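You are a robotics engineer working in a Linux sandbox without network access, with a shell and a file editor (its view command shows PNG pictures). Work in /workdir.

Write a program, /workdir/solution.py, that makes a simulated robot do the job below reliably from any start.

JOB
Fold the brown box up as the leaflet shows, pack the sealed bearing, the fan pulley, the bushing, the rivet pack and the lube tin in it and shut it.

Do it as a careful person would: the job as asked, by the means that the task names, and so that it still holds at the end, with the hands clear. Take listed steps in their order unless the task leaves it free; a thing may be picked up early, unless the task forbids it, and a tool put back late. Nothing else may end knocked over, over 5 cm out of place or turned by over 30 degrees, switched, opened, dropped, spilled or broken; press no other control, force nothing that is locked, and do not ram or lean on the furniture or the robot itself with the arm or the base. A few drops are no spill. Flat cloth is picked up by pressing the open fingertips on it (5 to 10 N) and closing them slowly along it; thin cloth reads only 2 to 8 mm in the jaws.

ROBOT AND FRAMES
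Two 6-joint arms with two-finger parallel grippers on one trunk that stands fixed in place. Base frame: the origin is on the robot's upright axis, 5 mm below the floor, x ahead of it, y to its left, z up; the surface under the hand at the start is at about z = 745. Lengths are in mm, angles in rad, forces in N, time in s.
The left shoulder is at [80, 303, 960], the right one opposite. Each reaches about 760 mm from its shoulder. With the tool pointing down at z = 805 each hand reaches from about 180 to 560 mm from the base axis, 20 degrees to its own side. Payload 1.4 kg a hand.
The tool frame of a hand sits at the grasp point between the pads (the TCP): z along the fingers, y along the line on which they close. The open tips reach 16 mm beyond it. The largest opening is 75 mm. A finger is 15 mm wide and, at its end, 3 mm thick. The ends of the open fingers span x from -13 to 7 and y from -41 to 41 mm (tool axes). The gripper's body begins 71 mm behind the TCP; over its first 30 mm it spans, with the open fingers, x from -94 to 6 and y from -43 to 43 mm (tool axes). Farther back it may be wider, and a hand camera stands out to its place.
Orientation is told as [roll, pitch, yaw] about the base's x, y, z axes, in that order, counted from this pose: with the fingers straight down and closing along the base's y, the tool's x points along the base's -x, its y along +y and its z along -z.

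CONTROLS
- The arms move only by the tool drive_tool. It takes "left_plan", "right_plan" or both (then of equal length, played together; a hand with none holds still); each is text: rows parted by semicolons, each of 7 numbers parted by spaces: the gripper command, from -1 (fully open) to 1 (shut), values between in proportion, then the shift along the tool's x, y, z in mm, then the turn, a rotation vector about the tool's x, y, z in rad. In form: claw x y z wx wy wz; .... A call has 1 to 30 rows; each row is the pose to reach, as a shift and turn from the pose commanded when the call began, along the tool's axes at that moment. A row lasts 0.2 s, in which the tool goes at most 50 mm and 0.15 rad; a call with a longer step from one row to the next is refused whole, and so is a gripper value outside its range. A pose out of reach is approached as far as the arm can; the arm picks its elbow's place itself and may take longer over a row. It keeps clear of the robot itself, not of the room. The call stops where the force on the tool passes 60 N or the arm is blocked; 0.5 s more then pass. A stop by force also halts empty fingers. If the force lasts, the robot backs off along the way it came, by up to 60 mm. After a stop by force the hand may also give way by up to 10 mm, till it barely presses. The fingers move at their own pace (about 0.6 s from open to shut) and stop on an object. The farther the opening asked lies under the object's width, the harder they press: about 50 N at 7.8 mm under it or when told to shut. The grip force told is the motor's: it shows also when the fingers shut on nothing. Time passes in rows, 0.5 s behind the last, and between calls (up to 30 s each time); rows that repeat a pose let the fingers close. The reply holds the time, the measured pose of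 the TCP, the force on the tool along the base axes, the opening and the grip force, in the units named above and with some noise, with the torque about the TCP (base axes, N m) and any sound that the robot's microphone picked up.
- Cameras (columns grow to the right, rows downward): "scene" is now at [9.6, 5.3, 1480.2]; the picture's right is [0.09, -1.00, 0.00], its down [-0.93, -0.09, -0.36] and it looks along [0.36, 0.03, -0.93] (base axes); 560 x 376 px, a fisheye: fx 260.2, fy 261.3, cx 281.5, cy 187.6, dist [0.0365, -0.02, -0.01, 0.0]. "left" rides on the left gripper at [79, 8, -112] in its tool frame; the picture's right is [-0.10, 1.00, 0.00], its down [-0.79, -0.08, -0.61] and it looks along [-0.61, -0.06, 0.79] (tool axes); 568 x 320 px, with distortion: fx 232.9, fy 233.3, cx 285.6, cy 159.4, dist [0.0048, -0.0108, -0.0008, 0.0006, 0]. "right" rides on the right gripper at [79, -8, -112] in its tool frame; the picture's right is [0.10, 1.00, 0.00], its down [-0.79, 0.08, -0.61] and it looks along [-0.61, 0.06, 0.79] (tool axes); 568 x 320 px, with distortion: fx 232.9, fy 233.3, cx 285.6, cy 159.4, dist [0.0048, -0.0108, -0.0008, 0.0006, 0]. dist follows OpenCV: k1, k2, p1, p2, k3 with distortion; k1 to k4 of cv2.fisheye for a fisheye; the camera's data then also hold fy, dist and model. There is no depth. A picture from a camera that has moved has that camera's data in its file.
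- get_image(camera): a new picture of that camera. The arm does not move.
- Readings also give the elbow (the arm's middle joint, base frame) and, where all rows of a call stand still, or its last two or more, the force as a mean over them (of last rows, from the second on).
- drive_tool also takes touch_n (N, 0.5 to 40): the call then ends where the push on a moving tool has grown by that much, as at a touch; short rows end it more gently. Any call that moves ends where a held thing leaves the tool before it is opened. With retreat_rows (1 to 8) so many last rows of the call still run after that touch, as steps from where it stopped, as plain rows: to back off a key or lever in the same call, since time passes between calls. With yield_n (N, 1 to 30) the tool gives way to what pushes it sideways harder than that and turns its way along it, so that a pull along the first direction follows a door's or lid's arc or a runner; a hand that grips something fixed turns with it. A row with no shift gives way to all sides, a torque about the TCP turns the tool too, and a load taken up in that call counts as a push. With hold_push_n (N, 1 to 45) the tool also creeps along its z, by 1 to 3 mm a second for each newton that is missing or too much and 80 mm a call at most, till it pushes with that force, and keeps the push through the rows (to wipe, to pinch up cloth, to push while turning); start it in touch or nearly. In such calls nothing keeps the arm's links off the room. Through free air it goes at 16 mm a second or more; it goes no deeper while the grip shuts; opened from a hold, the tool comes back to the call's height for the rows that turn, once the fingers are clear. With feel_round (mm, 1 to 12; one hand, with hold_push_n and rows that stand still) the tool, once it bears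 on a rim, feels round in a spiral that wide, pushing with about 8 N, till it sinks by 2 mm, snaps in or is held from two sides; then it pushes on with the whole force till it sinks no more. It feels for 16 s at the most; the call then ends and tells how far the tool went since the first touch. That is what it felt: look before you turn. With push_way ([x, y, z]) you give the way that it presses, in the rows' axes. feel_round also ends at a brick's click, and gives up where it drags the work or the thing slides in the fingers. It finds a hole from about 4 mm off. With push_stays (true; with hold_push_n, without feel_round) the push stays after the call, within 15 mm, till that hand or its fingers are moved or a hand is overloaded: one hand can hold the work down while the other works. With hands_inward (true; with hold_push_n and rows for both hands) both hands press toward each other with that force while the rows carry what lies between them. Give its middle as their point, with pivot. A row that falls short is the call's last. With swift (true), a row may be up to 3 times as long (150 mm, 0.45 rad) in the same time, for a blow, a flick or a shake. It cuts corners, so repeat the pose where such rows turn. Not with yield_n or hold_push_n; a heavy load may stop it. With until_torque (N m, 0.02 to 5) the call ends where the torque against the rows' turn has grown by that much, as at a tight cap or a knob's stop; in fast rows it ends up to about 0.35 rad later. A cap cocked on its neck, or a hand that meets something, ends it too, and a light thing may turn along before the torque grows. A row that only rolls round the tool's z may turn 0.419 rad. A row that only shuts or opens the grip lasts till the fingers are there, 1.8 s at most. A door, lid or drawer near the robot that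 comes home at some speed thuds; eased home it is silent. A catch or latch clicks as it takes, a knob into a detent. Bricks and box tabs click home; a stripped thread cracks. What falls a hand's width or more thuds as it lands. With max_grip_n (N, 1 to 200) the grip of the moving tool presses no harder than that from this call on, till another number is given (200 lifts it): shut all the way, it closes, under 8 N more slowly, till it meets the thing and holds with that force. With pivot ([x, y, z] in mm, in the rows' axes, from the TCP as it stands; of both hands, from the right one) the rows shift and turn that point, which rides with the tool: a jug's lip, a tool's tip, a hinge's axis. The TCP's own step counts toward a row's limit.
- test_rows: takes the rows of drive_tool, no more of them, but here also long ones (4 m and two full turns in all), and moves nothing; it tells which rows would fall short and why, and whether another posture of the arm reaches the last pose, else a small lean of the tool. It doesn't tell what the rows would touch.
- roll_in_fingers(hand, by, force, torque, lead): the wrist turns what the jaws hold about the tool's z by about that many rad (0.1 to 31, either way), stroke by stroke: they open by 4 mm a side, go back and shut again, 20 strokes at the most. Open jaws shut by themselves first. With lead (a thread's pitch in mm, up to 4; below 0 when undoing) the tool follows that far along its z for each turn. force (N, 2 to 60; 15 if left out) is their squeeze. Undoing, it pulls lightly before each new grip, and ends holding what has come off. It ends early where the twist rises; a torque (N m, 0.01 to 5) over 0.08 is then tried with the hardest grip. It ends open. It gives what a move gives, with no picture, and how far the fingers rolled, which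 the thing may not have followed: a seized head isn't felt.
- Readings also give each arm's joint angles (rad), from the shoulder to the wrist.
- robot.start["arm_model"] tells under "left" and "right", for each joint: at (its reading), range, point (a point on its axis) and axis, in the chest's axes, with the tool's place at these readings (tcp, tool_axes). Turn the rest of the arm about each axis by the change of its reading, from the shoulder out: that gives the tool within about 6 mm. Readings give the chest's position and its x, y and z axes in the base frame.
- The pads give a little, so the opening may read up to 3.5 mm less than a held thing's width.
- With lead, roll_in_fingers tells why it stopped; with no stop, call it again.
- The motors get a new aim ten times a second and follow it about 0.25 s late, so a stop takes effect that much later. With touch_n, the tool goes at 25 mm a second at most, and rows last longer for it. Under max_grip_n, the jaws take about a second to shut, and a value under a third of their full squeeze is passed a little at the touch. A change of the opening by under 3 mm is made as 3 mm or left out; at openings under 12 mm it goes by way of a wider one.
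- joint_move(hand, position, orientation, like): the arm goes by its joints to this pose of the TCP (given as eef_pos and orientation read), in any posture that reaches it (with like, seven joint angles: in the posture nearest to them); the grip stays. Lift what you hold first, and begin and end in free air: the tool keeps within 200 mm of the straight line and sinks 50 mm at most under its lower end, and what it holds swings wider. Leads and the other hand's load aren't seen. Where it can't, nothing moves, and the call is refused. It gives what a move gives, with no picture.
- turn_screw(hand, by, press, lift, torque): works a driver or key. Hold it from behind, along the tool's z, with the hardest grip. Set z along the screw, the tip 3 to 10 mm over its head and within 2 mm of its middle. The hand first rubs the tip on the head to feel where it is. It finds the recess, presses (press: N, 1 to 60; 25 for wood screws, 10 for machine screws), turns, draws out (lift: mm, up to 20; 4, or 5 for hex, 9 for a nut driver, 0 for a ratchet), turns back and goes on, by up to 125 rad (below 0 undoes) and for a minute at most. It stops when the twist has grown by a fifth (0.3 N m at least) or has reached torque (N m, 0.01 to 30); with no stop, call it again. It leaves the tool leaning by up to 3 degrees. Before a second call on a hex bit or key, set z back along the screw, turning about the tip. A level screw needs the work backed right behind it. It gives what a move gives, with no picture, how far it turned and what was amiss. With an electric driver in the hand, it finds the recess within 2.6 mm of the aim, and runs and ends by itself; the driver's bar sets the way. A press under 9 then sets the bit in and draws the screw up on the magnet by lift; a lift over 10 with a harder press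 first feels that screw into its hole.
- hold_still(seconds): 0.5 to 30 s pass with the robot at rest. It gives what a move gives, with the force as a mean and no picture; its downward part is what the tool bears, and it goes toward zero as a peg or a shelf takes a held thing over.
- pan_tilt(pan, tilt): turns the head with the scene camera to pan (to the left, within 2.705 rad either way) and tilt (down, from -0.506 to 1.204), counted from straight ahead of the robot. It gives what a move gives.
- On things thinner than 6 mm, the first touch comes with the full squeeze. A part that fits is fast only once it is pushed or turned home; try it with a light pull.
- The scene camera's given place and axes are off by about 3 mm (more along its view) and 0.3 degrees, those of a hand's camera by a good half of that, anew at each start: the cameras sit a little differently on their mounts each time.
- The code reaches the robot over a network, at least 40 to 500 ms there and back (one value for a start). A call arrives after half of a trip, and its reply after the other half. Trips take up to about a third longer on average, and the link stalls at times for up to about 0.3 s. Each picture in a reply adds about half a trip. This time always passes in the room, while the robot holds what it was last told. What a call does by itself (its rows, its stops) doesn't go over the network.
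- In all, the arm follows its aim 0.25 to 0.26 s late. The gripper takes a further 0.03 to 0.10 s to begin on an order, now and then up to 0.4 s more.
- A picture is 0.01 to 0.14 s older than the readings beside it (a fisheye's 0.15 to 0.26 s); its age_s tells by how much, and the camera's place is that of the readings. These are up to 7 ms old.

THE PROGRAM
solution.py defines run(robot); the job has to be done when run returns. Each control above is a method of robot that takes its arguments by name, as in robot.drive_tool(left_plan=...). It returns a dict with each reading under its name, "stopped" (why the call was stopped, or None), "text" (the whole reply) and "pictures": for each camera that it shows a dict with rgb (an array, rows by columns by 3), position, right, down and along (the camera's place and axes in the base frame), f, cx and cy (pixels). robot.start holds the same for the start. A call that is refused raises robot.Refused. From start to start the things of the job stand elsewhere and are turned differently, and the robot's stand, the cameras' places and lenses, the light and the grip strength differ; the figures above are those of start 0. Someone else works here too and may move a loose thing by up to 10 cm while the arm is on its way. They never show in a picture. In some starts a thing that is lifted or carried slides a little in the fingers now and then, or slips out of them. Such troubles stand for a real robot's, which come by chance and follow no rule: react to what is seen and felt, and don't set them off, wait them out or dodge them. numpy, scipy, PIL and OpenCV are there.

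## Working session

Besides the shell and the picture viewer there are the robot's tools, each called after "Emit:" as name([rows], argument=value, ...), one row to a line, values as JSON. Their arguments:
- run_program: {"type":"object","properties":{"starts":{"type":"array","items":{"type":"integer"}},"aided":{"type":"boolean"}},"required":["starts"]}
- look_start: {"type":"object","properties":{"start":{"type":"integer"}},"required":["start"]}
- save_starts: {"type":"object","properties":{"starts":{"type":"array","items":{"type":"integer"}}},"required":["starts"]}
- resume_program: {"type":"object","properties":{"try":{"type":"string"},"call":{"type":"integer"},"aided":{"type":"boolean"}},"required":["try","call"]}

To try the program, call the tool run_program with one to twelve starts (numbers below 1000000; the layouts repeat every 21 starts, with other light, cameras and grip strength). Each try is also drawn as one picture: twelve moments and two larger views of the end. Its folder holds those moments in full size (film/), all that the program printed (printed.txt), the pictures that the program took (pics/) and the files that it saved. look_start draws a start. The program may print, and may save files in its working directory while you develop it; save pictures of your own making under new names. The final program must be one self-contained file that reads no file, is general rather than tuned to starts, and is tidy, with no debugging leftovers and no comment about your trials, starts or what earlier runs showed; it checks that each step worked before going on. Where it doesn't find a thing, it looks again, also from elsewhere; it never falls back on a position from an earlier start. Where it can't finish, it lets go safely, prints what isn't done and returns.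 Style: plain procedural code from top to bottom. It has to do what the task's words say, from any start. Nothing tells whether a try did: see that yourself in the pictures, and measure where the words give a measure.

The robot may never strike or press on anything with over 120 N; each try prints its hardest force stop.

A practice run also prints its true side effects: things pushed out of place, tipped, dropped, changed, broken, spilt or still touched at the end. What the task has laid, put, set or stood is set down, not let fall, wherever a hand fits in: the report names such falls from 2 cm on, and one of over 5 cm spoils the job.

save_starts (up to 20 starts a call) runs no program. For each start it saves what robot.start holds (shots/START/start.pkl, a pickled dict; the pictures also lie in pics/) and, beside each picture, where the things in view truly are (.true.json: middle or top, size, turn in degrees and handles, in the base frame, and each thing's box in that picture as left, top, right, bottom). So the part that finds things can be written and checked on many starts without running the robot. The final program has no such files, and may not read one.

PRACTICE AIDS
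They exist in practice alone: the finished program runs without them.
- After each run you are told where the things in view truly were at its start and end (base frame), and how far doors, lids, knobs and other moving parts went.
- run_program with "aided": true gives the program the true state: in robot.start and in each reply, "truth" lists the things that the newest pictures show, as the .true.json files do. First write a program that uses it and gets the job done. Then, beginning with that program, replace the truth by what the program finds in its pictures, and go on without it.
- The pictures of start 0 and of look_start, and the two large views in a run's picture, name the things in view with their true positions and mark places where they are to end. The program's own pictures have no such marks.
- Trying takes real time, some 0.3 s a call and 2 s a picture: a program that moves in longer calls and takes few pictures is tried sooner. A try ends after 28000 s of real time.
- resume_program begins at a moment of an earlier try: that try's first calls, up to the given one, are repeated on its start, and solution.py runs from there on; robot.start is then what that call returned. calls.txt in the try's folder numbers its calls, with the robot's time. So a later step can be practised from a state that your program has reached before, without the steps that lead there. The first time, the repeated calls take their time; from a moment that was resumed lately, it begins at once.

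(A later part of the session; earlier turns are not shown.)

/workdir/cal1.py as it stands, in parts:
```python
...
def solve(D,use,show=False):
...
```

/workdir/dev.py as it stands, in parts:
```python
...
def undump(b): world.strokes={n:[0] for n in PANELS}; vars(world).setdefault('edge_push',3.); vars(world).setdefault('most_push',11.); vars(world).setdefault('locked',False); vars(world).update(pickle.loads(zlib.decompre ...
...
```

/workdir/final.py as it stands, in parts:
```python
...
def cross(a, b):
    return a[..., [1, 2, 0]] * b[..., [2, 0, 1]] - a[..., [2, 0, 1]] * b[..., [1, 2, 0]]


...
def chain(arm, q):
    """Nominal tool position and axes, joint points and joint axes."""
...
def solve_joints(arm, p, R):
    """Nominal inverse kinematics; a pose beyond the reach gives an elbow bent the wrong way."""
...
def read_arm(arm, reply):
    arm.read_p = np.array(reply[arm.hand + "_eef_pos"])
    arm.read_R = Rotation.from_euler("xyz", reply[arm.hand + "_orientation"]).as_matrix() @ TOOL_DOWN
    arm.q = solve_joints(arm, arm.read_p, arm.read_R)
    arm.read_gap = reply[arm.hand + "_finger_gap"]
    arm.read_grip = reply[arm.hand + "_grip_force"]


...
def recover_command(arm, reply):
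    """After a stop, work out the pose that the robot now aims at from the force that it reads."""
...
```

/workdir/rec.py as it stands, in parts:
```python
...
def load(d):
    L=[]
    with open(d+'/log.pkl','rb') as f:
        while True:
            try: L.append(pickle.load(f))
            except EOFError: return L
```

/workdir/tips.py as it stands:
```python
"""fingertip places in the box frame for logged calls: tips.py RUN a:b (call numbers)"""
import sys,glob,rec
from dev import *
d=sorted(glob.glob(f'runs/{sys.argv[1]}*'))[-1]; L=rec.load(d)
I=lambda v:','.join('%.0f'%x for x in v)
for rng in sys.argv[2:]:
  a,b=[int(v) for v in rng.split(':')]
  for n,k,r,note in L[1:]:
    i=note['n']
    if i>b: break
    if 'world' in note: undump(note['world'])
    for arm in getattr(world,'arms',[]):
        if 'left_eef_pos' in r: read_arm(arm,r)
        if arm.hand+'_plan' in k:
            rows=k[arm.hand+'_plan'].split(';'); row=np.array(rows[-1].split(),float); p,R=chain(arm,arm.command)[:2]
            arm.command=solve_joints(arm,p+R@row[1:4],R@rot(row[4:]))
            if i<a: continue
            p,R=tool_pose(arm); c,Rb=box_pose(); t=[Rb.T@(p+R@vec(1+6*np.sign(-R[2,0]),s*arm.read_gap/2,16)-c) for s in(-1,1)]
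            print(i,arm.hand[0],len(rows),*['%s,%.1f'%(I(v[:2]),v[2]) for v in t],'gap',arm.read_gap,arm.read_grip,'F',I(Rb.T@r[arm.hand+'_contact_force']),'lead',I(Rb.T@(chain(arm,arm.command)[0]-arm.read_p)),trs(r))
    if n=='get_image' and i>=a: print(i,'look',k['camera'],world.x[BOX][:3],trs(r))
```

```bash
cd /workdir && OMP_NUM_THREADS=1 python tips.py 093_start56 123:151; cat src/d_room.py
```

```text
123 look right [392.3 -41.8 743.8] Rs=77 box=(389,-43,746,-14,0)
124 r 14 -138,-351,201.2 -144,-276,200.8 gap 74.7 0.1 F 1,1,2 lead -10,2,-3 
125 look scene [396.3 -39.9 743.8] 
126 look left [396.3 -39.9 743.8] 
127 look right [396.3 -39.9 743.8] 
128 l 18 87,40,76.3 113,40,74.8 gap 26.4 0.1 F -3,1,1 lead 3,-4,-5 
129 l 7 96,43,39.7 122,43,39.2 gap 26.4 0.4 F 1,0,3 lead -13,4,-31 Rs=53 box=(382,-41,746,-15,0)
130 l 5 105,42,31.4 105,42,31.4 gap 0.0 0.3 F 0,1,3 lead -19,7,-31 Rs=39 box=(357,-33,746,-15,0)
131 l 9 118,86,29.4 118,86,29.4 gap 0.0 0.2 F 5,-2,1 lead 6,5,13 Rs=37 box=(386,-20,746,-6,0)
132 l 4 108,81,28.0 133,90,26.6 gap 26.1 0.1 F 0,-1,3 lead -6,9,-26 Rs=34 box=(399,-20,747,-5,0)
133 l 8 88,74,97.4 158,100,93.5 gap 75.0 0.1 F 0,-1,-2 lead 3,4,25 Rs=54
134 l 16 -253,277,183.6 -280,346,183.0 gap 75.0 0.1 F 2,-0,1 lead -8,2,-2 
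135 look scene [435.  -40.  743.8] 
136 look left [435.  -40.  743.8] 
137 look right [435.  -40.  743.8] 
138 r 16 81,-40,80.2 55,-35,81.6 gap 25.8 0.0 F -5,-1,0 lead 6,9,-6 
139 r 6 79,-39,28.4 54,-35,29.9 gap 25.8 0.1 F 1,-1,3 lead -6,5,-20 Rs=51 box=(402,-20,746,-5,0)
140 r 5 65,-39,19.8 65,-39,19.8 gap 0.0 13.7 F -4,-2,0 lead -3,0,-14 Rs=54
141 r 14 101,-120,26.1 101,-120,26.1 gap 0.0 14.1 F -6,0,1 lead -3,-2,-10 box=(435,-52,746,-2,0)
142 r 4 115,-127,25.4 90,-118,26.8 gap 26.1 0.0 F 6,-1,-1 lead 7,1,14 Rfe=-2 box=(448,-59,746,0,0)
143 r 7 139,-133,93.7 69,-107,97.9 gap 74.7 0.0 F -1,1,-2 lead 1,6,25 
144 r 15 -294,-280,199.3 -274,-208,199.0 gap 74.7 0.1 F 2,-0,1 lead -8,-1,-2 
145 look scene [460.  -80.  743.8] 
146 look left [460.  -80.  743.8] 
147 look right [460.  -80.  743.8] 
148 r 18 -95,4,56.7 -164,-16,75.9 gap 74.7 0.0 F -2,-2,1 lead 1,10,-5 
149 look scene [449.9 -54.5 743.8] 
150 look right [449.9 -54.5 743.8] 
151 r 8 -84,-1,10.3 -158,-4,6.7 gap 74.7 0.0 F 1,0,1 lead -2,-3,-10 
# ---------------------------------------------------------------- clearance

# Balls that cover a finger (y counted from its pad) and the rest of a hand, in the tool frame.
FINGER_BALLS = vec((1, 2, 11, 5), (1, 5, -8, 6), (-20, 5, -10, 6), (-2, 9, -32, 9), (-22, 9, -32, 9),
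                   (-44, 9, -35, 9), (-6, 17, -60, 13), (-44, 17, -60, 13), (-80, 17, -66, 13))
HAND_BALLS = vec(*[(x, y, -89, 20) for x in (-13, -44, -75) for y in (-24, 24)],
                 (-44, 0, -122, 35), (12, 0, -125, 18), (48, 0, -125, 14), (88, 0, -120, 26))
LINK_BALLS = [(5, 5, 0, 38), (4, 4, 0, 38), (3, 4, 0.5, 40), (3, 3, 0, 42), (2, 3, 0.75, 48), (2, 3, 0.5, 55),
              (2, 3, 0.25, 55), (2, 2, 0, 55), (1, 2, 0.6, 50)]
FINGER_COUNT = 2 * len(FINGER_BALLS)
BALL_RADII = np.r_[FINGER_BALLS[:, 3], FINGER_BALLS[:, 3], HAND_BALLS[:, 3], vec(*LINK_BALLS)[:, 3]]
# The robot keeps its two arms' commanded poses about this far apart; it does not count the cameras.
GUARD_RADII = BALL_RADII + np.r_[np.full(FINGER_COUNT + 8, 8), -80, -80, 10, 0, 0, 10, 25, 30, 30, 25, 10]


def block(centre, half, R=np.eye(3), pad=0.0):
    return np.r_[centre, half, pad, R.ravel()]


PLINTH = block((0, 0, 820), (160, 410, 73))
BODY_BLOCKS = [block((0, 0, 700), (160, 422, 193), pad=8), block((0, 0, 1200), (60, 70, 400), pad=20)]


def arm_balls(arm, q, gap, cal=None):
    p, R, points = true_chain(arm, q, cal)
    finger = FINGER_BALLS[:, :3] + EY * (gap + 0 * q[..., 0])[..., None, None] / 2
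    hand = np.concatenate([finger, finger * [1, -1, 1], 0 * finger[..., :1, :] + HAND_BALLS[:, :3]], -2)
    links = np.stack([points[..., a, :] * (1 - t) + points[..., b, :] * t for a, b, t, _ in LINK_BALLS], -2)
    return np.concatenate([hand @ inverse(R) + p[..., None, :], links], -2)


def card_blocks(but=()):
    blocks = []
    for name, (shift, R) in panel_frames(world.x).items():
        outline = world.x[SIZE] * PANELS[name].outline
        low, high = outline.min(0), outline.max(0)
        if name not in but:
            blocks.append(block(shift + R @ (low + high) / 2, (high - low + CARD * EZ) / 2, R))
    return blocks


def flat_panels():
    return [name for name, (_, R) in panel_frames(world.x).items() if R[2, 2] > 0.99]


def table_height():
    return world.x[BOX][2] - CARD / 2


def table_block():
    return block((0, 0, table_height() - 200), (2000, 2000, 200))


def off_table(points):
    """How far these points are beyond the table's edge; negative if they are over the table."""
    return (np.abs((points - world.table[:3]) @ world.table[7:].reshape(3, 3)) - world.table[3:6])[..., :2].max(-1)


def part_blocks(*but):
    """Blocks for the parts; a round one takes three."""
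    return [block(part.centre, part.size / 2 * shape, turn(EZ, part.yaw + angle * DEG))
            for part in world.parts.values() if part.name not in but
            for shape, angle in ([(1, 0)] if part.size[0] > part.size[1] else
                                 product([(0.93, 0.53, 1)], (0, 60, 120)))]


def fixed_blocks():
    return BODY_BLOCKS + world.leaflet + world.walls


def other(arm):
    return world.arms[arm is world.arms[0]]


def arm_blocks(arm, q=None, margin=15):
    balls = arm_balls(arm, true_joints(arm) if q is None else q, arm.gap)
    return [block(centre, (0, 0, 0), pad=radius + margin) for centre, radius in zip(balls, BALL_RADII)]


def guard_blocks(arm, q, gap, force):
    balls = arm_balls(arm, q + joint_loads(arm, q, force)[1] / STIFFNESS, gap)
    return [block(centre, (0, 0, 0), pad=radius) for centre, radius in zip(balls, GUARD_RADII)]


def distance(points, blocks):
    """How far each point is from the nearest block."""
    nearest = np.full(points.shape[:-1], 1e4)
    for item in blocks:
        over = np.abs((points - item[:3]) @ item[7:].reshape(3, 3)) - item[3:6]
        outside = np.maximum(over, 0)
        depth = np.minimum(np.maximum(np.maximum(over[..., 0], over[..., 1]), over[..., 2]), 0)
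        nearest = np.minimum(nearest, np.sqrt(np.einsum("...i,...i", outside, outside)) + depth - item[6])
    return nearest


def clearance(arm, q, gap, blocks, touched=()):
    """The least room around an arm. Its fingers may meet the touched blocks."""
    balls = arm_balls(arm, q, gap)
    as_read = arm_balls(arm, q - world.x[arm.cal][ZERO], gap, 0 * CAL_MEAN)
    room = np.minimum(distance(balls, blocks), distance(as_read, BODY_BLOCKS))
    room[..., FINGER_COUNT:] = np.minimum(room[..., FINGER_COUNT:],
                                          distance(balls[..., FINGER_COUNT:, :], touched))
    return (room - BALL_RADII).min(-1)


def joint_margin(arm, q):
    """The least angle left to a joint's stop; 150 mm of spare reach count as one rad."""
    read = q - world.x[arm.cal][ZERO]
    low = np.maximum(arm.limits[:, 0], [-2, -2, 0, -2, 0.15, -3])
    high = np.minimum(arm.limits[:, 1], [2, 3, 3, 2, np.pi - 0.15, 3])
    bend = q[..., 2] - FOREARM_BEND
    spare = (UPPER_ARM + FOREARM) * bend * np.abs(bend) / 8
    return np.minimum(np.minimum(read - low, high - read).min(-1), spare / 150)


def stack(paths):
    """Paths of equal length as arrays of positions, axes, gaps and forces."""
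    return [np.array([[point[k] for point in path] for path in paths], float) for k in range(4)]


def joint_ease(arm, q):
    """From 1 up, these paths keep well off the joints' stops; under 0, they are unusable."""
    jumps = np.abs(np.diff(q, axis=-2)).max((-1, -2), initial=0) > 2.2
    return np.where(jumps, -1, (joint_margin(arm, q).min(-1) - 0.05) / 0.2)


def rate(arm, keys, costs, blocks, touched, guarded, keep=60):
    """Rate stacked key poses by their room at the joints and around the arm; under 0 is unusable."""
    p, R, gap, force = keys
    q = true_joints_for(arm, p, R)
    ease = joint_ease(arm, q)
    rating = np.full(ease.shape, -1.0)
    order = np.argsort(costs - np.minimum(ease, 1), kind="stable")
    order = order[ease[order] > 0]
    for first in range(0, len(order), keep):
        some = order[first:first + keep]
        if rating.max() >= min(ease[some[0]], 1) - costs[some[0]] + 2:
            break
        push = joint_loads(arm, q[some], force[some])[1]
        aim = q[some] + push / STIFFNESS
        worst = np.minimum.reduce([
            np.interp(strain(arm, q[some], push).max(-1), (1, 1.22, 1.55, 2), (1, 0.12, 0, -1)),
            ease[some], (joint_margin(arm, aim).min(-1) - 0.04) / 0.15,
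            (clearance(arm, q[some], gap[some], blocks, touched).min(-1) - 2) / 20,
            clearance(arm, aim, gap[some], BODY_BLOCKS).min(-1) / 10,
            np.where(force[some, :, 2] < -10, -off_table(p[some]) / 30 - 1.2, 1).min(-1)])
        apart = (distance(arm_balls(arm, aim, gap[some]), guarded) - GUARD_RADII).min((-1, -2))
        merit = np.minimum(worst, 1) + np.minimum(apart / 40 - 1, 0) - costs[some]
        rating[some] = np.where(worst > 0, np.maximum(merit + 2, 0.01), -1)
    return rating


def ranked(options, keys_of, cost_of, arms=None, blocks=(), touched=None, guarded=(), count=1):
    """Each arm's best (rating, arm, option) for a motion whose key poses depend on the option."""
    keys, costs = stack([keys_of(*option) for option in options]), vec(*[cost_of(*o) for o in options])
    touched = (card_blocks() if touched is None else touched) + [table_block()]
    found = []
    for arm in arms or world.arms:
        rating = rate(arm, keys, costs, fixed_blocks() + list(blocks), touched, guarded)
        found += [(rating[k], arm, options[k]) for k in np.argsort(-rating)[:count] if rating[k] > 0]
    return sorted(found, key=lambda item: -item[0])


def choose(what, *arguments, **options):
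    found = ranked(*arguments, **options)
    if not found:
        raise Failed("no arm has room to " + what)
    log("choose", what, found[0][1].hand[0], np.round(found[0][2], 1).tolist(), round(found[0][0] - 2, 2))  # DEV
    return found[0][1:]
```

```bash
cd /workdir && sed -n "/^## 54 /,/^## 238 /p" runs/093_start42/log.txt; OMP_NUM_THREADS=1 python tips.py 093_start42 76:90; cat src/e_move.py
```

```text
## 54 fold the left side t114
plan fold the left side r [-25.0,1.0,0.0] [] 0.52
L57 0.95 @445,-245,20 err3,-2,1,0
tilt -2.6-2.6....[66.7]-2.5-2.5 12.5
 pinch 6 0,19 e3 [66.7 49.4 0. -9.1] want 0 tip -92,-22,2 F -4,0,21 Ls=10 box=(443,-241,746,20,0)
L73 0.94 Ls5(10)
tilt -2.5-2.5...[61.7]-1.9....-2.6 14.6
CUT stopped in row 4 (right hand): the force on the tool passed its limit at 60 N (the readings are from after the stop); the commanded pose is now the measured one
TROUBLE a move was cut short: stopped in row 4 (right hand): the force on the tool passed its limit at 60 N (the readings are from after the stop); the commanded pose is now the measured one
L94 0.97 Rbe-5 Rw3 @459,-236,21
## 94 fold the left side t176
plan fold the left side r [0.0,1.0,0.0] [] 0.62
tilt -2.8-2.8....[64.3]-2.7.-2.8 14.5
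 pinch 6 1,19 e6 [64.3 49. 10. 52.9] want 46 tip -30,0,2 F -3,1,19 Ls=36 box=(515,-213,746,21,0)
L114 0.94 Ls9(13) @474,-233,18
tilt -2.5-2.5..[63.6]-2.3...-2.8 15.2
 pinch 3,19 e4 [63.4 45.8 7.6 -3.5] want 53 tip -89,1,2 F -7,1,19 Ls=48 box=(482,-227,746,19,0)
L128 0.93 Ls16(21) @484,-228,18
## 132 fold the left side t242
plan fold the left side r [0.0,1.0,0.0] [] 0.44
tilt -3.0-3.0...[66.0]-2.8....-3.2 0.0
 pinch 5 0,21 e4 [63.1 42.7 0. -5.2] want 0 tip -86,0,3 F -6,0,19 Ls=55 box=(497,-222,746,18,0)
L154 0.93 Ls20(26) @499,-222,18
tilt -2.6-2.6..[59.0]-2.8-2.8 14.4
 pinch 3,19 e4 [58.8 41.5 1.1 -9.5] want 48 tip -95,1,3 F -6,-1,19 Ls=66 box=(499,-219,746,19,0)
L165 0.92 Ls26(32) @505,-217,19
 pinch 2,24 p4 [64.3 44.9 5.3 -3.8] want 75 tip -84,2,3 F 0,0,22 Ls=71 box=(509,-212,746,19,0)
L173 0.92 Ls32(37) @515,-211,20
## 177 fold the left side t319
slide [435. -200. -13.]
park rivet pack l [599. 63.5 745.9 7.5 0.6] [425. 375. 745.9 1.6 0.6]
carry 60.17895148517596
see rivet pack 0.66 [-2. 3.5] 37.0 err [1. 3.]
 at tip 167,240,-2 F -3,1,9 Ls=37 box=(512,-210,746,20,0)
see rivet pack 0.58 [2.5 -1.5] 37.0 err [4. 2.]
miss [4.4 -3.2 -0. ]
width 37.9
 put tip 105,586,-2 F -1,1,3 
see rivet pack 0.65 [3. -1.5] 37.0 err [1. 1.]
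choose slide the box r [0.0,0.0,1.0,0.2] 0.99
L202 0.97 @436,-188,9
plan fold the left side r [0.0,-1.0,0.0] [] 0.45
 pinch 8 0,26 p4 [65.5 41.8 0.3 -0.5] want 84 tip -76,-2,1 F -3,0,21 Ls=97 box=(434,-188,746,10,0)
L216 0.93 Ls43(48)
 pinch 4,32 p4 [53.8 30.5 0. -1.8] want 115 tip -76,-2,2 F -5,0,20 Ls=116 box=(430,-190,746,9,0)
L224 0.90 Ls56
 pinch 5,40 p4 [51.8 24.7 5.7 -1.5] want 142 tip -69,-2,2 F -3,-2,22 Lbe=-8 Lfe=-8 Ls=138 box=(427,-191,746,9,0)
L234 0.96 Ls82 @430,-191,9
## 238 fold the right side t438
76 r 1 -83,-24,-3.1 -158,-28,-5.6 gap 74.9 0.5 F -1,1,27 lead -93,34,-25 Ls=10 box=(445,-240,746,20,0)
77 r 1 -83,-24,-3.1 -158,-28,-5.5 gap 74.9 0.7 F -1,-0,28 lead -93,33,-24 
78 r 1 -83,-25,-3.1 -158,-28,-4.7 gap 74.9 0.5 F -1,-0,27 lead -92,33,-24 
79 r 5 -86,-24,-2.9 -148,-27,-4.4 gap 61.7 10.8 F 1,0,27 lead -96,32,-24 box=(442,-241,746,20,0)
80 r 5 -86,-24,-2.9 -148,-27,-4.4 gap 61.4 15.1 F 1,0,28 lead -96,33,-24 
81 r 1 -86,-24,-2.9 -148,-27,-4.4 gap 61.4 14.9 F -1,-0,26 lead -96,33,-25 
82 r 1 -86,-24,-2.8 -148,-27,-4.4 gap 61.4 14.6 F 2,-1,28 lead -96,33,-25 
83 r 1 -86,-24,-2.8 -148,-27,-4.7 gap 61.4 15.1 F 3,-1,28 lead -96,33,-26 
84 r 1 -86,-24,-2.8 -148,-27,-5.0 gap 61.4 14.6 F 3,-1,29 lead -97,34,-26 
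85 r 25 -84,-26,1.5 -144,-29,-1.2 gap 60.5 0.6 F 2,0,2 lead 62,9,-38 Ls=12 box=(449,-239,746,20,0)
87 r 5 -77,-26,1.9 -152,-30,-1.4 gap 74.6 0.4 F 1,-1,3 lead 62,9,-38 box=(455,-236,746,21,0)
88 r 5 -63,-29,72.5 -137,-33,64.2 gap 74.4 0.0 F 0,0,-2 lead 98,8,-39 
90 r 20 -280,-22,186.5 -245,44,187.6 gap 74.4 0.1 F 1,-0,0 lead 140,-0,6 
# ---------------------------------------------------------------- motion

REST_JOINTS = vec(-0.15, -0.45, 2.25, 1.25, np.pi / 2, 0)


def call(name, **arguments):
    reply = getattr(world.robot, name)(**arguments)
    if "left_eef_pos" in reply:
        for arm in world.arms:
            read_arm(arm, reply)
    world.clicks += str(reply.get("heard")).count("click")
    world.last = reply  # DEV
    note_truth(reply)  # DEV
    [log("HEARD", line) for line in reply["text"].split("\n") if re.search("sound|hear|click|thud", line)]  # DEV
    return reply


def friction_lead(arm, load, way):
    """How far the command has to run ahead for each joint to move the given way."""
    learnt = np.where(way > 0, arm.extra[0], arm.extra[1])
    return way * (FRICTION + LOAD_FRICTION * np.abs(load)) + learnt


def plan_commands(arm, joints, gaps, forces):
    """Joint commands that allow for friction, sag and the force to be exerted."""
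    weight, push = joint_loads(arm, joints, forces)
    push = push / np.maximum(strain(arm, joints, push), 1)[:, None]
    at, way, run, ways = true_joints(arm), arm.way, np.zeros(6), []
    for q, rising in zip(joints, np.diff(norm(push), prepend=np.inf) > 0.5):
        moving = np.abs(q - at) > 0.0015
        run = np.where(moving, np.where(np.sign(q - at) == way, run, 0) + np.abs(q - at), run)
        way = np.where(moving, np.sign(q - at), 0 if rising else way)
        at = np.where(moving, q, at)
        ways.append(way)
    lead = friction_lead(arm, weight + push, np.array(ways)) + push / STIFFNESS
    read = joints - joint_error(world.x[arm.cal], weight + STIFFNESS * lead)
    low = np.maximum(arm.limits[:, 0] + 0.01, [-3, -3, FOREARM_BEND + 0.1, -3, 0, -3])
    commands = np.c_[np.clip(read + lead, low, arm.limits[:, 1] - 0.01), gaps]
    return SimpleNamespace(commands=commands, way=way, run=run, read=read[-1])


def send_rows(arms, commands, **options):
    """Play joint commands (rows by arms by 7) in one call; returns how many of them were played."""
    plans = {}
    for k, arm in enumerate(arms):
        (p0, R0), (p, R) = chain(arm, arm.command)[:2], chain(arm, commands[:, k, :6])[:2]
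        rows = np.c_[np.clip(1 - commands[:, k, 6] / 37.5, -1, 1), (p - p0) @ R0, rotvec(R0.T @ R)]
        plans[arm.hand + "_plan"] = ";".join(" ".join("%.5f" % v for v in row) for row in rows)
    reply = call("drive_tool", **plans, **options)
    why = reply["stopped"] or " ".join(reply[key] for key in reply if "out of reach" in key)
    row = re.search(r"row (\d+)", why)
    played = min(int(row[1]), len(commands)) if row else len(commands)
    for k, arm in enumerate(arms):
        arm.command, arm.gap = commands[played - 1, k, :6], commands[played - 1, k, 6]
        arm.in_step &= not why
    why and log("CUT", why)  # DEV
    if reply["stopped"] or re.search(r"short by \d\d", why):
        recover(arms, reply["stopped"])
    return played if reply["stopped"] else len(commands)


def wait(seconds):
    stopped = call("hold_still", seconds=seconds)["stopped"]
    if stopped:
        recover(world.arms, stopped)


def recover(arms, stopped):
    """Take up the commands again after a call was cut short; only the loss of a touch is harmless."""
    harmful = stopped and ("left the tool" not in stopped or any(arm.load for arm in arms))
    reply = call("hold_still", seconds=1)
    for arm in world.arms if harmful else arms:
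        recover_command(arm, reply)
    if harmful:
        raise Failed("a move was cut short: " + stopped)


def recover_command(arm, reply):
    """After a stop, work out the pose that the robot now aims at from the force that it reads."""
    p, _, points, axes = chain(arm, arm.q)
    torque = 1e-3 * cross(axes, p - points) @ reply[arm.hand + "_contact_force"] \
        + axes @ reply[arm.hand + "_wrist_torque"]
    arm.command, arm.in_step = arm.q - torque / STIFFNESS, False
    arm.aim = here(arm)


def send_commands(arms, commands, **options):
    """Play joint commands, with as many rows between them and in as many calls as it takes."""
    while len(commands):
        knots = np.concatenate([[[np.r_[arm.command, arm.gap] for arm in arms]], commands])
        size = np.abs(np.diff(knots[..., :6], axis=0)).max((1, 2)) / 0.2
        for k, arm in enumerate(arms):
            p, R = chain(arm, knots[:, k, :6])[:2]
            size = np.maximum.reduce([size, norm(np.diff(p, axis=0)) / 47,
                                      norm(rotvec(inverse(R[:-1]) @ R[1:])) / 0.142])
        rows = np.concatenate([np.linspace(a, b, int(s) + 2)[1:] for a, b, s in zip(knots, knots[1:], size)])
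        commands = rows[send_rows(arms, rows[:30], **options):]


def play_joints(tracks, hold=0, free=False, **options):
    """Follow (arm, joints, gaps, forces) tracks together. Free moves also teach the joint friction."""
    arms = [track[0] for track in tracks]
    plans = [plan_commands(*track) for track in tracks]
    rows = np.arange(max(len(plan.commands) for plan in plans) + hold)
    send_commands(arms, np.stack([plan.commands.take(rows, 0, mode="clip") for plan in plans], 1), **options)
    for arm, plan in zip(arms, plans):
        arm.way = plan.way
        if free and arm.in_step:
            change = 0.4 * np.clip(plan.read - arm.q, -0.02, 0.02) * (plan.run > 0.03)
            arm.extra = arm.extra + [change * (plan.way > 0), change * (plan.way < 0)]


def track(arm, path):
    p, R, gaps, forces = (values[0] for values in stack([path]))
    joints = true_joints_for(arm, p, R)
    if joint_margin(arm, joints).min() < -0.2:
        raise Failed("a pose is out of the %s arm's reach" % arm.hand)
    return arm, joints, gaps, forces


def play(arm, path, **options):
    """Follow a path of (position, axes, gap, force) points, one every 0.2 s."""
    play_joints([track(arm, path)], **options)
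    arm.aim = path[-1]


def place(point, R, tool, gap, force=np.zeros(3)):
    """The path point that has this point of the tool at that point of the room."""
    return point - R @ tool, R, gap, np.r_[force, tool]


def between(start, end, count):
    turning = rotvec(end[1] @ start[1].T)
    shares = np.arange(1, count + 1) / count
    gaps = start[2] + (end[2] - start[2]) * shares
    gaps *= (gaps > 12) | (end[2] > 0)                  # the jaws skip small orders, so they are shut in one step
    return [(start[0] + (end[0] - start[0]) * t, rot(turning * t) @ start[1], gap, start[3] + (end[3] - start[3]) * t)
            for t, gap in zip(shares, gaps)]


def through(start, points, step):
    """A path from a start (left out) through the points, in steps of about this length."""
    path = [start]
    for end in points:
        last = path[-1]
        size = max(norm(end[0] - last[0]), 80 * norm(rotvec(end[1] @ last[1].T))) / step
        path += between(last, end, int(max(size, norm(end[3][:3] - last[3][:3]) / 9)) + 1)
    return path[1:]


def here(arm):
    return (*tool_pose(arm), arm.gap, NO_FORCE)


def lag(arm, point):
    """How far the tool's working spot is from where a path point has it."""
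    return point[0] + point[1] @ point[3][3:] - tool_point(arm, point[3][3:])


def shifted(point, shift, gap=None):
    return point[0] + shift, point[1], point[2] if gap is None else gap, np.r_[0, 0, 0, point[3][3:]]


def move(arm, *points, step=15.0, **options):
    play(arm, through(arm.aim, points, step), **options)


def grip(arm, gap, force):
    """Work the fingers alone; returns the opening that they come to."""
    rows = np.array([[np.r_[arm.command, gap]]] * 5)
    rows[0, 0, 5] -= 0.008 * (arm.way[5] or 1)          # a row that moves does not wait for the jaws
    send_rows([arm], rows, max_grip_n=force)
    arm.aim = (*arm.aim[:2], gap, arm.aim[3])
    return arm.read_gap


def joint_line(knots, step):
    return np.concatenate([np.linspace(a, b, int(np.abs(b - a).max() / step) + 2)[1:]
                           for a, b in zip(knots, knots[1:])])


def find_route(arm, start, goal, gap, blocks):
    """Joint-space corners of a clear route; near its ends it may pass as close as they lie."""
    ends = np.array([start, goal])
    room, tips = clearance(arm, ends, gap, blocks), true_chain(arm, ends)[0]

    def clear(a, b):
        q = joint_line([a, b], 0.04)
        away = norm(true_chain(arm, q)[0][:, None] - tips)
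        wanted = np.minimum((np.minimum(room, 12) - 4 + 0.2 * away).min(1), 25)
        return (clearance(arm, q, gap, blocks) > wanted).all()

    if clear(start, goal):
        return [start, goal]
    lifts = [np.zeros(6), vec(0, -0.2, 0.05, 0.1, 0, 0), vec(0, -0.45, 0.15, 0.15, 0, 0)]
    firsts, lasts = ([q for q in (np.clip(end + lift, *(arm.limits + [0.15, -0.15]).T) for lift in lifts)
                      if clear(end, q)] for end in ends)
    random = np.random.default_rng(0)
    for spread in (0, 0.2, 0.4, 0.7):
        vias = start + (goal - start) * random.uniform(0.2, 0.8, (60, 1)) \
            + spread * (random.normal(size=(60, 6)) - [0, 1.2, 0, 0, 0, 0])
        vias = vias[(joint_margin(arm, vias) > 0.1) & (clearance(arm, vias, gap, blocks) > 30)]
        middles = [[q] for q in sorted(vias, key=lambda q: norm(q - ends).sum())[:12]] if spread else [[]]
        for middle, first, last in product(middles, firsts, lasts):
            knots = [first] + middle + [last]
            if all(clear(a, b) for a, b in zip(knots, knots[1:])):
                return [start] + knots + [goal]
    raise Failed("the %s arm has no clear route" % arm.hand)


def travel_joints(arm, goal, gap=None):
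    gap = arm.gap if gap is None else gap
    route = find_route(arm, true_joints(arm), goal, max(gap, arm.read_gap), everything_but(arm))
    joints = joint_line(route, 0.01)
    p, R = true_chain(arm, joints)[:2]
    steps = np.maximum.reduce([norm(np.diff(p, axis=0)) / 40, np.abs(np.diff(joints, axis=0)).max(1) / 0.16,
                               norm(np.diff(R, axis=0).reshape(-1, 9)) / 0.17])
    rows = np.r_[np.nonzero(np.diff(np.floor(np.r_[0, np.cumsum(steps)] + 0.5)))[0], -1]
    play_joints([(arm, joints[rows], np.full(len(rows), gap), NO_FORCE)], hold=1, free=True)
    arm.aim = (p[-1], R[-1], gap, NO_FORCE)


def travel(arm, point):
    """Go to a point in free air by a clear route."""
    travel_joints(arm, true_joints_for(arm, *point[:2]), point[2])
    if not arm.in_step:
        take_control(arm)
        move(arm, shifted(point, 0), hold=1)


def at_rest(arm):
    return np.abs(true_joints(arm) - REST_JOINTS).max() < 0.15


def rest(arm):
    if not at_rest(arm):
        travel_joints(arm, REST_JOINTS)
    if not arm.in_step:
        take_control(arm)


def take_control(arm):
    """Make the robot's own idea of the commanded pose known, by commanding the present one."""
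    p, R = arm.read_p + 5 * EZ, arm.read_R
    call("joint_move", hand=arm.hand, position=p.tolist(), like=np.insert(arm.q, 2, 0).tolist(),
         orientation=Rotation.from_matrix(R @ TOOL_DOWN).as_euler("xyz").tolist())
    arm.command, arm.in_step = solve_joints(arm, p, R), True
    arm.aim = here(arm)
```

```bash
cd /workdir && cat rec.py && cat src/b_arm.py && cat > t15.py <<'E'
import rec,sys
from dev import *
L=rec.load('runs/093_start42')
for n,k,r,note in L[1:]:
    if note['n'] in (84,85,86):
        print(note['n'],n,{a:b for a,b in k.items() if 'plan' not in a})
        if 'right_plan' in k:
            for row in k['right_plan'].split(';')[:8]: print('   ',np.array(row.split(),float).round(3).tolist())
        print(r['text'][:1200] if note['n']==85 else (r['right_contact_force'],r['right_wrist_torque'],r['right_joint angles']))
E
OMP_NUM_THREADS=1 python t15.py
```

```text
import pickle,time
class Rec:
    def __init__(s,robot):
        s.r=robot; s.start=robot.start; s.Refused=robot.Refused; s.f=open('log.pkl','wb'); s.note={}; s.n=0; s.t=0
        pickle.dump(('start',{},robot.start,{}),s.f)
    def __getattr__(s,name):
        fn=getattr(s.r,name)
        def g(**k):
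            t=time.time(); r=fn(**k); s.n+=1; s.t=r.get('time',s.t)
            pickle.dump((name,k,r,dict(s.note,wall=time.time()-t,n=s.n)),s.f); s.f.flush(); s.note={}
            return r
        return g
def load(d):
    L=[]
    with open(d+'/log.pkl','rb') as f:
        while True:
            try: L.append(pickle.load(f))
            except EOFError: return L
# ---------------------------------------------------------------- arm model

JOINTS = [0, 1, 3, 4, 5, 6]
SHOULDER = vec(60, 300, 0)                              # the left one, from the chest
SHOULDER_OUT, UPPER_ARM, FOREARM, FOREARM_BEND, WRIST = 20, 264, 252.2, 0.2402, 74
WRIST_TO_TCP = vec(44, 0, 166.3)
LINK_MASS = vec(0.1, 1.4, 1.0, 0.45, 0.35, 0.9)
STIFFNESS = vec(80, 80, 80, 10, 10, 10)                 # N m per rad of command lead
FRICTION = vec(7, 5, 9, 13, 17, 12) * 1e-3              # lead that sets an unloaded joint moving
LOAD_FRICTION = vec(2, 2.4, 2.2, 12, 12, 12) * 1e-3     # more lead per N m of load
LASH_TORQUE = vec(0.3, 0.3, 0.3, 0.1, 0.1, 0.1)
NO_FORCE = np.zeros(6)                                  # a force, and the tool point it acts at

# An arm's calibration: joint zeros, flex, backlash, shoulder shift and tilt, camera mount.
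ZERO, FLEX, LASH, SHIFT, TILT, MOUNT = (slice(0, 6), slice(6, 12), slice(12, 18), slice(18, 21),
                                        slice(21, 24), slice(24, 30))
CAL_MEAN = np.r_[np.zeros(6), -1e-3 * vec(1, 1, 1, 5, 5, 5), np.full(6, -1e-3), np.zeros(12)]
CAL_SPREAD = np.r_[vec(20, 20, 20, 45, 45, 45) * 1e-3, vec(0.5, 0.5, 0.6, 3, 3, 3) * 1e-3,
                   np.full(6, 1e-3), 12, 10, 8, 0.015, 0.015, 1e-4, 1.8, 1.8, 2.0, np.full(3, 0.004)]


def make_arm(start, hand, first_index):
    side = 1 if hand == "left" else -1
    arm = SimpleNamespace(
        hand=hand, side=side, cal=slice(first_index, first_index + len(CAL_MEAN)),
        shoulder=np.array(start["chest position"]) + SHOULDER * [1, side, 1],
        limits=np.array(start["arm_model"][hand]["range"])[JOINTS],
        extra=np.zeros((2, 6)), gap=75.0, way=np.zeros(6), load=None)
    arm.limits[1, 0] = -0.58                            # farther back, the upper arm meets the trunk
    read_arm(arm, start)
    arm.command = arm.q.copy()
    return arm


def chain(arm, q):
    """Nominal tool position and axes, joint points and joint axes."""
    q1, q2, q3, q4, q5, q6 = np.moveaxis(q, -1, 0)
    out, across = blend(EX, EY, -arm.side * q1), blend(EY, -EX, -arm.side * q1)
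    shoulder = arm.shoulder + SHOULDER_OUT * out
    elbow = shoulder + UPPER_ARM * blend(EZ, out, q2)
    wrist = elbow + FOREARM * blend(EZ, out, q2 + q3 - FOREARM_BEND)
    ahead = blend(EZ, out, q2 + q3 + q4)
    under = cross(across, ahead)
    hand = wrist + WRIST * ahead
    z = blend(ahead, across, arm.side * (q5 - np.pi / 2))
    x = blend(under, cross(z, under), -arm.side * q6)
    R = np.stack([x, cross(z, x), z], -1)
    points = np.stack([arm.shoulder + 0 * out, shoulder, elbow, wrist, hand - 58 * under, hand], -2)
    axes = np.stack([0 * out - arm.side * EZ, across, across, across, -arm.side * under,
                     -arm.side * z], -2)
    return hand + R @ WRIST_TO_TCP, R, points, axes


def solve_joints(arm, p, R):
    """Nominal inverse kinematics; a pose beyond the reach gives an elbow bent the wrong way."""
    hand = p - R @ WRIST_TO_TCP - arm.shoulder
    heading = np.arctan2(hand[..., 1], hand[..., 0])
    out, across = blend(EX, EY, heading), blend(EY, -EX, heading)
    x, z = R[..., 0], R[..., 2]
    slope = np.pi - np.arctan2(dot(z, out), -z[..., 2])
    ahead = blend(EZ, out, slope)
    under = cross(across, ahead)
    wrist = hand - WRIST * ahead - SHOULDER_OUT * out
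    cosine = (dot(wrist, wrist) - UPPER_ARM ** 2 - FOREARM ** 2) / (2 * UPPER_ARM * FOREARM)
    bend = np.arccos(np.clip(cosine, -1, 1)) - np.maximum(cosine - 1, 0)
    q2 = np.arctan2(dot(wrist, out), wrist[..., 2]) \
        - np.arctan2(FOREARM * np.sin(bend), UPPER_ARM + FOREARM * np.cos(bend))
    q3 = bend + FOREARM_BEND
    return np.stack([-arm.side * heading, q2, q3, slope - q2 - q3,
                     np.pi / 2 + arm.side * np.arcsin(np.clip(dot(z, across), -1, 1)),
                     -arm.side * np.arctan2(dot(x, cross(z, under)), dot(x, under))], -1)


def joint_loads(arm, q, force=NO_FORCE):
    """Motor torques that bear the arm's weight, and those that exert a force at the fingertips."""
    p, R, points, axes = chain(arm, q)
    centres = (points[..., [1, 1, 2, 5, 5, 5], :] + points[..., [1, 2, 3, 5, 5, 5], :]) / 2
    centres[..., 5, :] += R @ vec(12, 0, 45)
    outer = np.triu(np.ones((6, 6))) * LINK_MASS
    weight = 9.81e-3 * cross(axes, outer @ centres - outer.sum(1)[:, None] * points)[..., 2]
    contact = (p + apply(R, force[..., 3:]))[..., None, :]
    return weight, 1e-3 * dot(cross(axes, contact - points), force[..., None, :3])


def strain(arm, q, push):
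    """How near a push comes to the command lead at which the robot takes the arm for blocked."""
    lead = push / STIFFNESS
    return np.maximum(np.abs(lead).max(-1) / 0.29, norm(chain(arm, q + lead)[0] - chain(arm, q)[0]) / 160)


def joint_error(cal, torque):
    """True minus read joint angles."""
    return cal[..., ZERO] + cal[..., FLEX] * torque + cal[..., LASH] * np.tanh(torque / LASH_TORQUE)


def true_chain(arm, q, cal=None):
    """Tool position, tool axes and joint points in the room, for true joint angles."""
    cal = world.x[arm.cal] if cal is None else cal
    p, R, points, _ = chain(arm, q)
    tilt, origin = rot(cal[..., TILT]), arm.shoulder + cal[..., SHIFT]
    return (apply(tilt, p - arm.shoulder) + origin, tilt @ R,
            (points - arm.shoulder) @ inverse(tilt) + origin[..., None, :])


def true_joints_for(arm, p, R):
    cal = world.x[arm.cal]
    back = rot(-cal[TILT])
    return solve_joints(arm, apply(back, p - cal[SHIFT] - arm.shoulder) + arm.shoulder, back @ R)


def motor_torque(arm):
    return joint_loads(arm, arm.q)[0] + STIFFNESS * (arm.command - arm.q)


def true_joints(arm):
    return arm.q + joint_error(world.x[arm.cal], motor_torque(arm))


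def tool_pose(arm):
    return true_chain(arm, true_joints(arm))[:2]


def tool_point(arm, point):
    p, R = tool_pose(arm)
    return p + R @ point


def read_arm(arm, reply):
    arm.read_p = np.array(reply[arm.hand + "_eef_pos"])
    arm.read_R = Rotation.from_euler("xyz", reply[arm.hand + "_orientation"]).as_matrix() @ TOOL_DOWN
    arm.q = solve_joints(arm, arm.read_p, arm.read_R)
    arm.read_gap = reply[arm.hand + "_finger_gap"]
    arm.read_grip = reply[arm.hand + "_grip_force"]


84 drive_tool {}
    [-0.565, -0.079, 0.072, 0.804, 0.01, 0.0, -0.001]
([3.0, -0.3, 29.2], [0.34, -0.91, 0.05], [0.124, 0.377, 0.0, 2.396, 0.389, 1.538, -1.887])
85 drive_tool {'max_grip_n': 30}
    [-0.519, 4.244, -28.92, -4.833, 0.06, 0.022, -0.025]
    [-0.473, 7.268, -57.825, -10.51, 0.121, 0.044, -0.051]
    [-0.459, 8.473, -65.558, -13.154, 0.123, 0.048, -0.056]
    [-0.444, 9.654, -73.256, -15.668, 0.125, 0.052, -0.061]
    [-0.429, 10.796, -80.829, -18.008, 0.126, 0.056, -0.066]
    [-0.416, 11.932, -88.382, -20.17, 0.126, 0.059, -0.07]
    [-0.401, 13.068, -95.912, -22.151, 0.127, 0.063, -0.074]
    [-0.386, 14.207, -103.431, -23.96, 0.127, 0.067, -0.078]
time: 165.2
left_eef_pos: [193.6, 318.8, 960.7]
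left_orientation: [-0.014, -0.098, 0.16]
left_contact_force: [0.6, -0.1, -0.2]
left_wrist_torque: [0.01, 0.0, -0.03]
left_finger_gap: 74.9
left_grip_force: 0.1
left_joint angles: [-0.157, -0.461, 0.0, 2.241, 1.262, 1.557, 0.003]
left_elbow: [-36.0, 285.0, 1197.0]
right_eef_pos: [346.2, -301.9, 763.1]
right_orientation: [0.003, -0.023, 2.011]
right_contact_force: [2.1, 1.0, 2.0]
right_wrist_torque: [-0.02, -0.01, 0.01]
right_finger_gap: 60.5
right_grip_force: 0.6
right_joint angles: [0.129, 0.386, 0.0, 2.344, 0.424, 1.55, -1.883]
right_elbow: [177.9, -285.1, 1205.1]
right joints allow a turn about the tool's z of: [4.189, 0.0]
chest position: [0.0, -0.0, 960.0]
chest axes: [[1.0, 0.0, 0.0], [0.0, 1.0, 0.0], [0.0, 0.0, 1.0]]
head pan, tilt: [-0.098, 1.08]
stops so far: 1, the hardest at 60 N
stopped in row 4 (right hand): the force on the tool passed its limit at 60 N (the readings are from after the stop); the commanded pose is now the measured one
86 hold_still {'seconds': 1}
([1.9, 0.3, 2.8], [0.0, -0.02, 0.02], [0.129, 0.384, 0.0, 2.344, 0.422, 1.552, -1.883])
```

```bash
cd /workdir && cat > t15.py <<'E'
import rec,sys
from dev import *
L=rec.load(sys.argv[1]); N=int(sys.argv[2])
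for n,k,r,note in L[1:]:
    if 'world' in note and note['n']<N: undump(note['world'])
    if note['n']==N-1: r0=r
    if note['n']==N: k1=k; r1=r
arm=[a for a in world.arms if a.hand+'_plan' in k1][0]
read_arm(arm,r0); recover_command(arm,r0); c0=arm.command
p0,R0=chain(arm,c0)[:2]
p,_,points,axes=chain(arm,arm.q)
J=np.c_[1e-3*cross(axes,p-points),axes]
print('q',arm.q.round(2).tolist(),'lead',(c0-arm.q).round(3).tolist())
for row in k1[arm.hand+'_plan'].split(';')[:int(sys.argv[3])]:
    row=np.array(row.split(),float)
    c=solve_joints(arm,p0+R0@row[1:4],R0@rot(row[4:]))
    print((c-arm.q).round(3).tolist(), -np.linalg.solve(J,STIFFNESS*(c-arm.q)).round(1))
E
OMP_NUM_THREADS=1 python t15.py runs/093_start42 85 8;OMP_NUM_THREADS=1 python t15.py runs/093_start42 69 6
```

```text
q [0.12, 0.38, 2.4, 0.39, 1.54, -1.89] lead [0.0, 0.11, 0.084, 0.191, -0.095, 0.019]
[0.018, 0.141, 0.029, 0.149, -0.098, 0.018] [-21.1  -8.5  37.1   2.1  -6.3   1. ]
[0.035, 0.171, -0.027, 0.107, -0.101, 0.018] [-45.1 -16.8  44.9   3.9 -11.6   1.9]
[0.039, 0.187, -0.059, 0.12, -0.098, 0.016] [-59.7 -19.5  47.3   4.7 -15.2   2.4]
[0.043, 0.204, -0.092, 0.133, -0.096, 0.015] [-74.5 -22.2  49.9   5.4 -18.9   2.9]
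[0.046, 0.221, -0.125, 0.146, -0.094, 0.014] [-89.6 -25.   52.6   6.1 -22.7   3.4]
[0.049, 0.239, -0.158, 0.159, -0.092, 0.013] [-104.9  -27.7   55.6    6.9  -26.4    3.9]
[0.053, 0.258, -0.191, 0.172, -0.09, 0.013] [-120.3  -30.5   58.7    7.6  -30.3    4.4]
[0.056, 0.277, -0.225, 0.184, -0.087, 0.012] [-136.   -33.2   62.     8.4  -34.1    5. ]
q [0.12, 0.37, 2.4, 0.39, 1.54, -1.9] lead [-0.001, 0.088, 0.063, 0.143, -0.066, 0.005]
[0.029, 0.125, 0.013, 0.103, -0.06, 0.024] [-22.  -12.2  33.8   3.   -6.    1.1]
[0.033, 0.139, -0.018, 0.116, -0.058, 0.024] [-35.6 -15.   35.5   3.6  -9.5   1.6]
[0.037, 0.153, -0.05, 0.128, -0.056, 0.024] [-49.6 -17.8  37.4   4.3 -12.9   2.1]
[0.041, 0.168, -0.082, 0.14, -0.053, 0.023] [-63.8 -20.6  39.7   5.  -16.5   2.6]
[0.045, 0.184, -0.114, 0.154, -0.051, 0.023] [-78.4 -23.3  42.    5.8 -20.1   3.1]
[0.049, 0.201, -0.147, 0.169, -0.049, 0.023] [-93.2 -26.1  44.5   6.5 -23.8   3.6]
```

```bash
cd /workdir && sed -n "/^## 50 /,/^## 619 /p" runs/093_start48/log.txt | grep -v "^see\|^carry\|^miss\|^width\| put \| at tip"; sed -n "/^## 1188 /,\$p" runs/093_start48/log.txt
```

```text
## 50 fold the left side t100
plan fold the left side r [-25.0,1.0,0.3] [] 0.58
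L53 0.94 @477,44,-24 err0,-1,3,0
tilt -1.5...........-3.2.......[69.2]-1.7........[68.1]-1.5............-2.1 4.2
 pinch 6 -1,19 e3 [65.9 50.3 11.6 3.7] want 43 tip -77,-38,-7 F -5,-1,30 Ls=34 box=(493,34,733,-21,0)
L105 0.95 Ls9 @490,39,-21
tilt -1.3..........-2.8.......[69.6]-1.5.......[68.5]-1.1............-2.1 1.6
 pinch 7 0,20 e3 [65.9 47.7 6.6 -1.9] want 53 tip -84,-36,-7 F -6,0,31 Ls=47 box=(503,32,733,-18,0)
L155 0.93 Ls18 @504,30,-18
## 159 fold the left side t221
slide [460. -80. -13.]
park sealed bearing r [614.5 -183. 734.7 1.6 0.4] [550. -450. 734.7 0. 0.4]
park fan pulley r [395.5 -249. 734.7 0. 0.3] [375. -475. 734.7 0. 0.3]
choose slide the box l [2.0,0.0,-1.0,0.5] 0.84
L202 0.92 @462,-79,-12 err3,0,3,1
plan fold the left side r [0.0,1.0,0.2] [] 0.91
tilt -1.9....-2.4......[70.7]-1.6.......-2.4 0.1
 pinch 7 -1,21 e3 [68.1 47.4 4.4 -6.9] want 63 tip -86,-6,-1 F -4,-1,25 Ls=59 box=(468,-84,733,-12,0)
L234 0.94 Ls25 @474,-86,-11
 pinch 6 -1,24 p3 [71.4 60.7 10.1 27.7] want 74 tip -49,5,-2 F -1,-1,27 Ls=66 box=(498,-84,733,-11,0)
L245 0.94 Ls28(31)
 pinch 4,25 p1 [65.1 50.7 8.5 2.3] want 79 tip -78,-2,-1 F -2,0,27 Ls=80 box=(468,-84,733,-12,0)
L253 0.94 Ls34(38)
 pinch 6 -1,27 p1 [68.5 38.9 0.1 1.2] want 90 tip -71,0,-2 F -2,0,26 Ls=103 box=(470,-88,733,-12,0)
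L264 0.95 Ls46(51) @470,-91,-12
 pinch 3,34 p1 [49.6 30.7 0.1 13.9] want 115 tip -57,2,-2 F -3,-1,27 Ls=120 box=(478,-86,733,-12,0)
L272 0.94 Ls58(62)
 pinch 5 0,42 p1 [55.5 25.5 0.1 -3.1] want 142 tip -64,-2,-2 F -4,-1,24 Ls=130 box=(473,-88,733,-11,0)
L285 0.92 Ls81(77) @477,-94,-12
L289 0.96 @482,-93,-11
## 289 fold the right side t441
slide [410. -120. -3.]
choose slide the box l [0.0,0.0,-1.0,0.2] 0.99
L299 0.93 @413,-122,-2
plan fold the right side r [25.0,-1.0,0.0] [] 0.86
tilt -2.8-2.8..[62.2]-2.1..[54.8]-1.1......-2.9 15.1
 pinch 3,19 e1 [54.4 41.8 0.2 -3.3] want 0 tip 88,-25,-2 F 4,0,22 Ls=76 Rs=3 box=(401,-117,733,-5,0)
L323 0.92 @400,-118,-4
tilt -2.7-2.7..[61.4]-2.3.[52.9]-1.5..[50.3]0.7..........-2.8 1.1
 pinch 3,19 e1 [48.5 39.2 0.1 -4.1] want 0 tip 89,-28,-2 F 4,0,24 Rs=1 box=(386,-111,733,-6,0)
L351 0.94 Rs5(2) @381,-110,-5
## 355 fold the right side t543
plan fold the right side r [0.0,-1.0,0.0] [] 0.98
tilt -2.6-2.6..[61.8]-1.7.[53.6]-0.7..[45.9]0.4.........-2.8 15.4
 pinch 3,19 e1 [45.9 40.3 0. -5.5] want 0 tip 91,1,-1 F 4,1,25 box=(369,-106,733,-7,0)
L385 0.93 @364,-106,-6
tilt -2.8-2.8...[63.3]-1.7..[55.1]-0.1.[47.7]1.1...........-3.0 10.3
 pinch 2,19 e1 [47.7 39.6 0.1 -7.8] want 0 tip 92,2,-3 F 5,2,26 Rs=3 box=(356,-100,733,-8,0)
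L415 0.95 @348,-100,-7
## 419 fold the right side t631
slide [410. -120. -3.]
choose slide the box r [0.0,45.0,1.0,-0.3] 0.34
L429 0.91 @412,-125,-3
plan fold the right side r [25.0,-1.0,0.0] [] 0.86
tilt -3.0-3.0...[63.3]-1.7..[55.1]-0.4.[49.2]0.4.........-3.1 12.7
 pinch 2,19 e1 [49.2 40.3 0. -6. ] want 0 tip 90,-25,-2 F 4,1,22 box=(402,-120,733,-5,0)
L460 0.91 Rs0 @399,-121,-4
tilt -3.3-3.3...[64.8]-2.3...-3.4 15.7
 pinch -1,19 e1 [64.4 49.6 12.3 -7.1] want 43 tip 89,-26,-1 F 4,1,26 Rs=38 box=(390,-117,733,-6,0)
L475 0.93 Rs16 @387,-116,-5
## 479 fold the right side t723
plan fold the right side r [0.0,-1.0,0.0] [] 0.98
tilt -2.1.-2.7...[62.2]-2.0...[60.3]0.3.[52.2]1.6............-2.3 1.6
 pinch 5,21 e1 [49.6 35.5 0. -4.2] want 0 tip 89,3,-1 F 4,1,26 Rs=16 box=(376,-109,733,-8,0)
L515 0.93 @372,-109,-7
tilt -3.0-3.0....[63.3]-1.6..[58.5]0.7..[52.5]3.9............0.7 1.3
 pinch 1,19 e1 [49.2 38.9 0.1 -8. ] want 0 tip 90,2,-2 F 4,2,26 Rs=11 box=(361,-101,733,-10,0)
L548 0.92 Rs13 @355,-102,-9
## 552 fold the right side t819
slide [410. -120. -3.]
choose slide the box r [0.0,0.0,1.0,-0.3] 0.73
L562 0.91 @412,-123,-3
plan fold the right side r [25.0,-1.0,0.0] [] 0.86
tilt -3.0-3.0...[65.1]-2.9.-3.2 15.1
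 pinch 5 1,19 e1 [64.8 47.7 7. -5. ] want 48 tip 87,-24,-2 F 4,1,24 Rs=48 box=(402,-121,733,-5,0)
L581 0.92 Rs24(20) @402,-121,-4
 pinch 2,23 p1 [63.6 56.2 9. 6.5] want 72 tip 74,-26,-5 F 2,0,27 Rs=62 box=(395,-120,733,-5,0)
L589 0.90 Rs36(28)
 pinch 2,28 p1 [65.1 53.3 7.9 7.6] want 94 tip 67,-24,-5 F 1,1,27 Rs=74 box=(390,-119,733,-6,0)
L597 0.87 Rs47(35) err7,-2,3,2
 pinch 2,34 p1 [65.9 47.7 2.9 13.3] want 115 tip 56,-23,-5 F 1,1,27 Rs=87 box=(382,-118,733,-6,0)
L605 0.82 Rs55(43) @397,-122,-4
 pinch 3,40 p1 [65.1 25.5 0. 11.1] want 142 tip 55,-25,-4 F 1,2,27 Rs=118
L615 0.79 Rs79(69) @390,-119,-3
## 619 fold the left front ear t941
## 1188 shut the lid t2069
plan shut [0. -1. 0.3] [0. -1. -0.4]
L1197 0.90 B89 Lid62
 [0. 2.] f -94,95 -36,99 F 3,0 | b -5,103,47 F 2,1 | slid 17 B91 Fl57 Lid68
 [0. 1.] f -93,89 -36,95 F 2,0 | b -5,103,46 F 1,0 | slid 17 B90 Fl57 Lid70
 [1.1 1. ] f -87,87 -30,94 F -5,-0 | b -4,104,46 F 3,1 | slid 16 B90 Fl67 Lid70
 [3.4 1. ] f -74,86 -17,94 F -6,1 | b -3,104,46 F 4,2 | slid 16 B90 Fl95 Lid68
 [3.9 1.6] f -68,81 -10,90 F -4,3 | b -3,104,47 F 5,3 | slid 17 B90 Fl109 Lid69
 [3.7 2.1] f -68,70 -11,82 F -1,1 | b -3,104,46 F 4,4 | slid 17 B90 Fl112 Lid73
 [3.2 2.4] f -71,57 -15,72 F -1,1 | b -4,103,46 F 5,2 | slid 16 B90 Fl110 Lid78
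 [3. 2.] f -73,49 -18,68 F -2,3 | b -4,103,46 F 3,1 | slid 16 B90 Fl109 Lid80
 [3.3 2. ] f -76,46 -15,57 F -6,4 | b -5,105,46 F 5,1 | slid 16 B89 Fl100 Lid87
CUT stopped in row 5 (left hand): the arm was blocked (hand on something outside); the commanded pose is now the measured one
TROUBLE a move was cut short: stopped in row 5 (left hand): the arm was blocked (hand on something outside); the commanded pose is now the measured one
CUT row 5 (row 5: the arm would meet the other arm; short by 6.0 mm and 0.0 rad)
L1223 0.85 Lbe80(90) Rbe83 B118(88) Lid68(95) Fl109(85) Lw89(94) @425,-144,-19 err5,0,3,1
## 1223 end t2125
```

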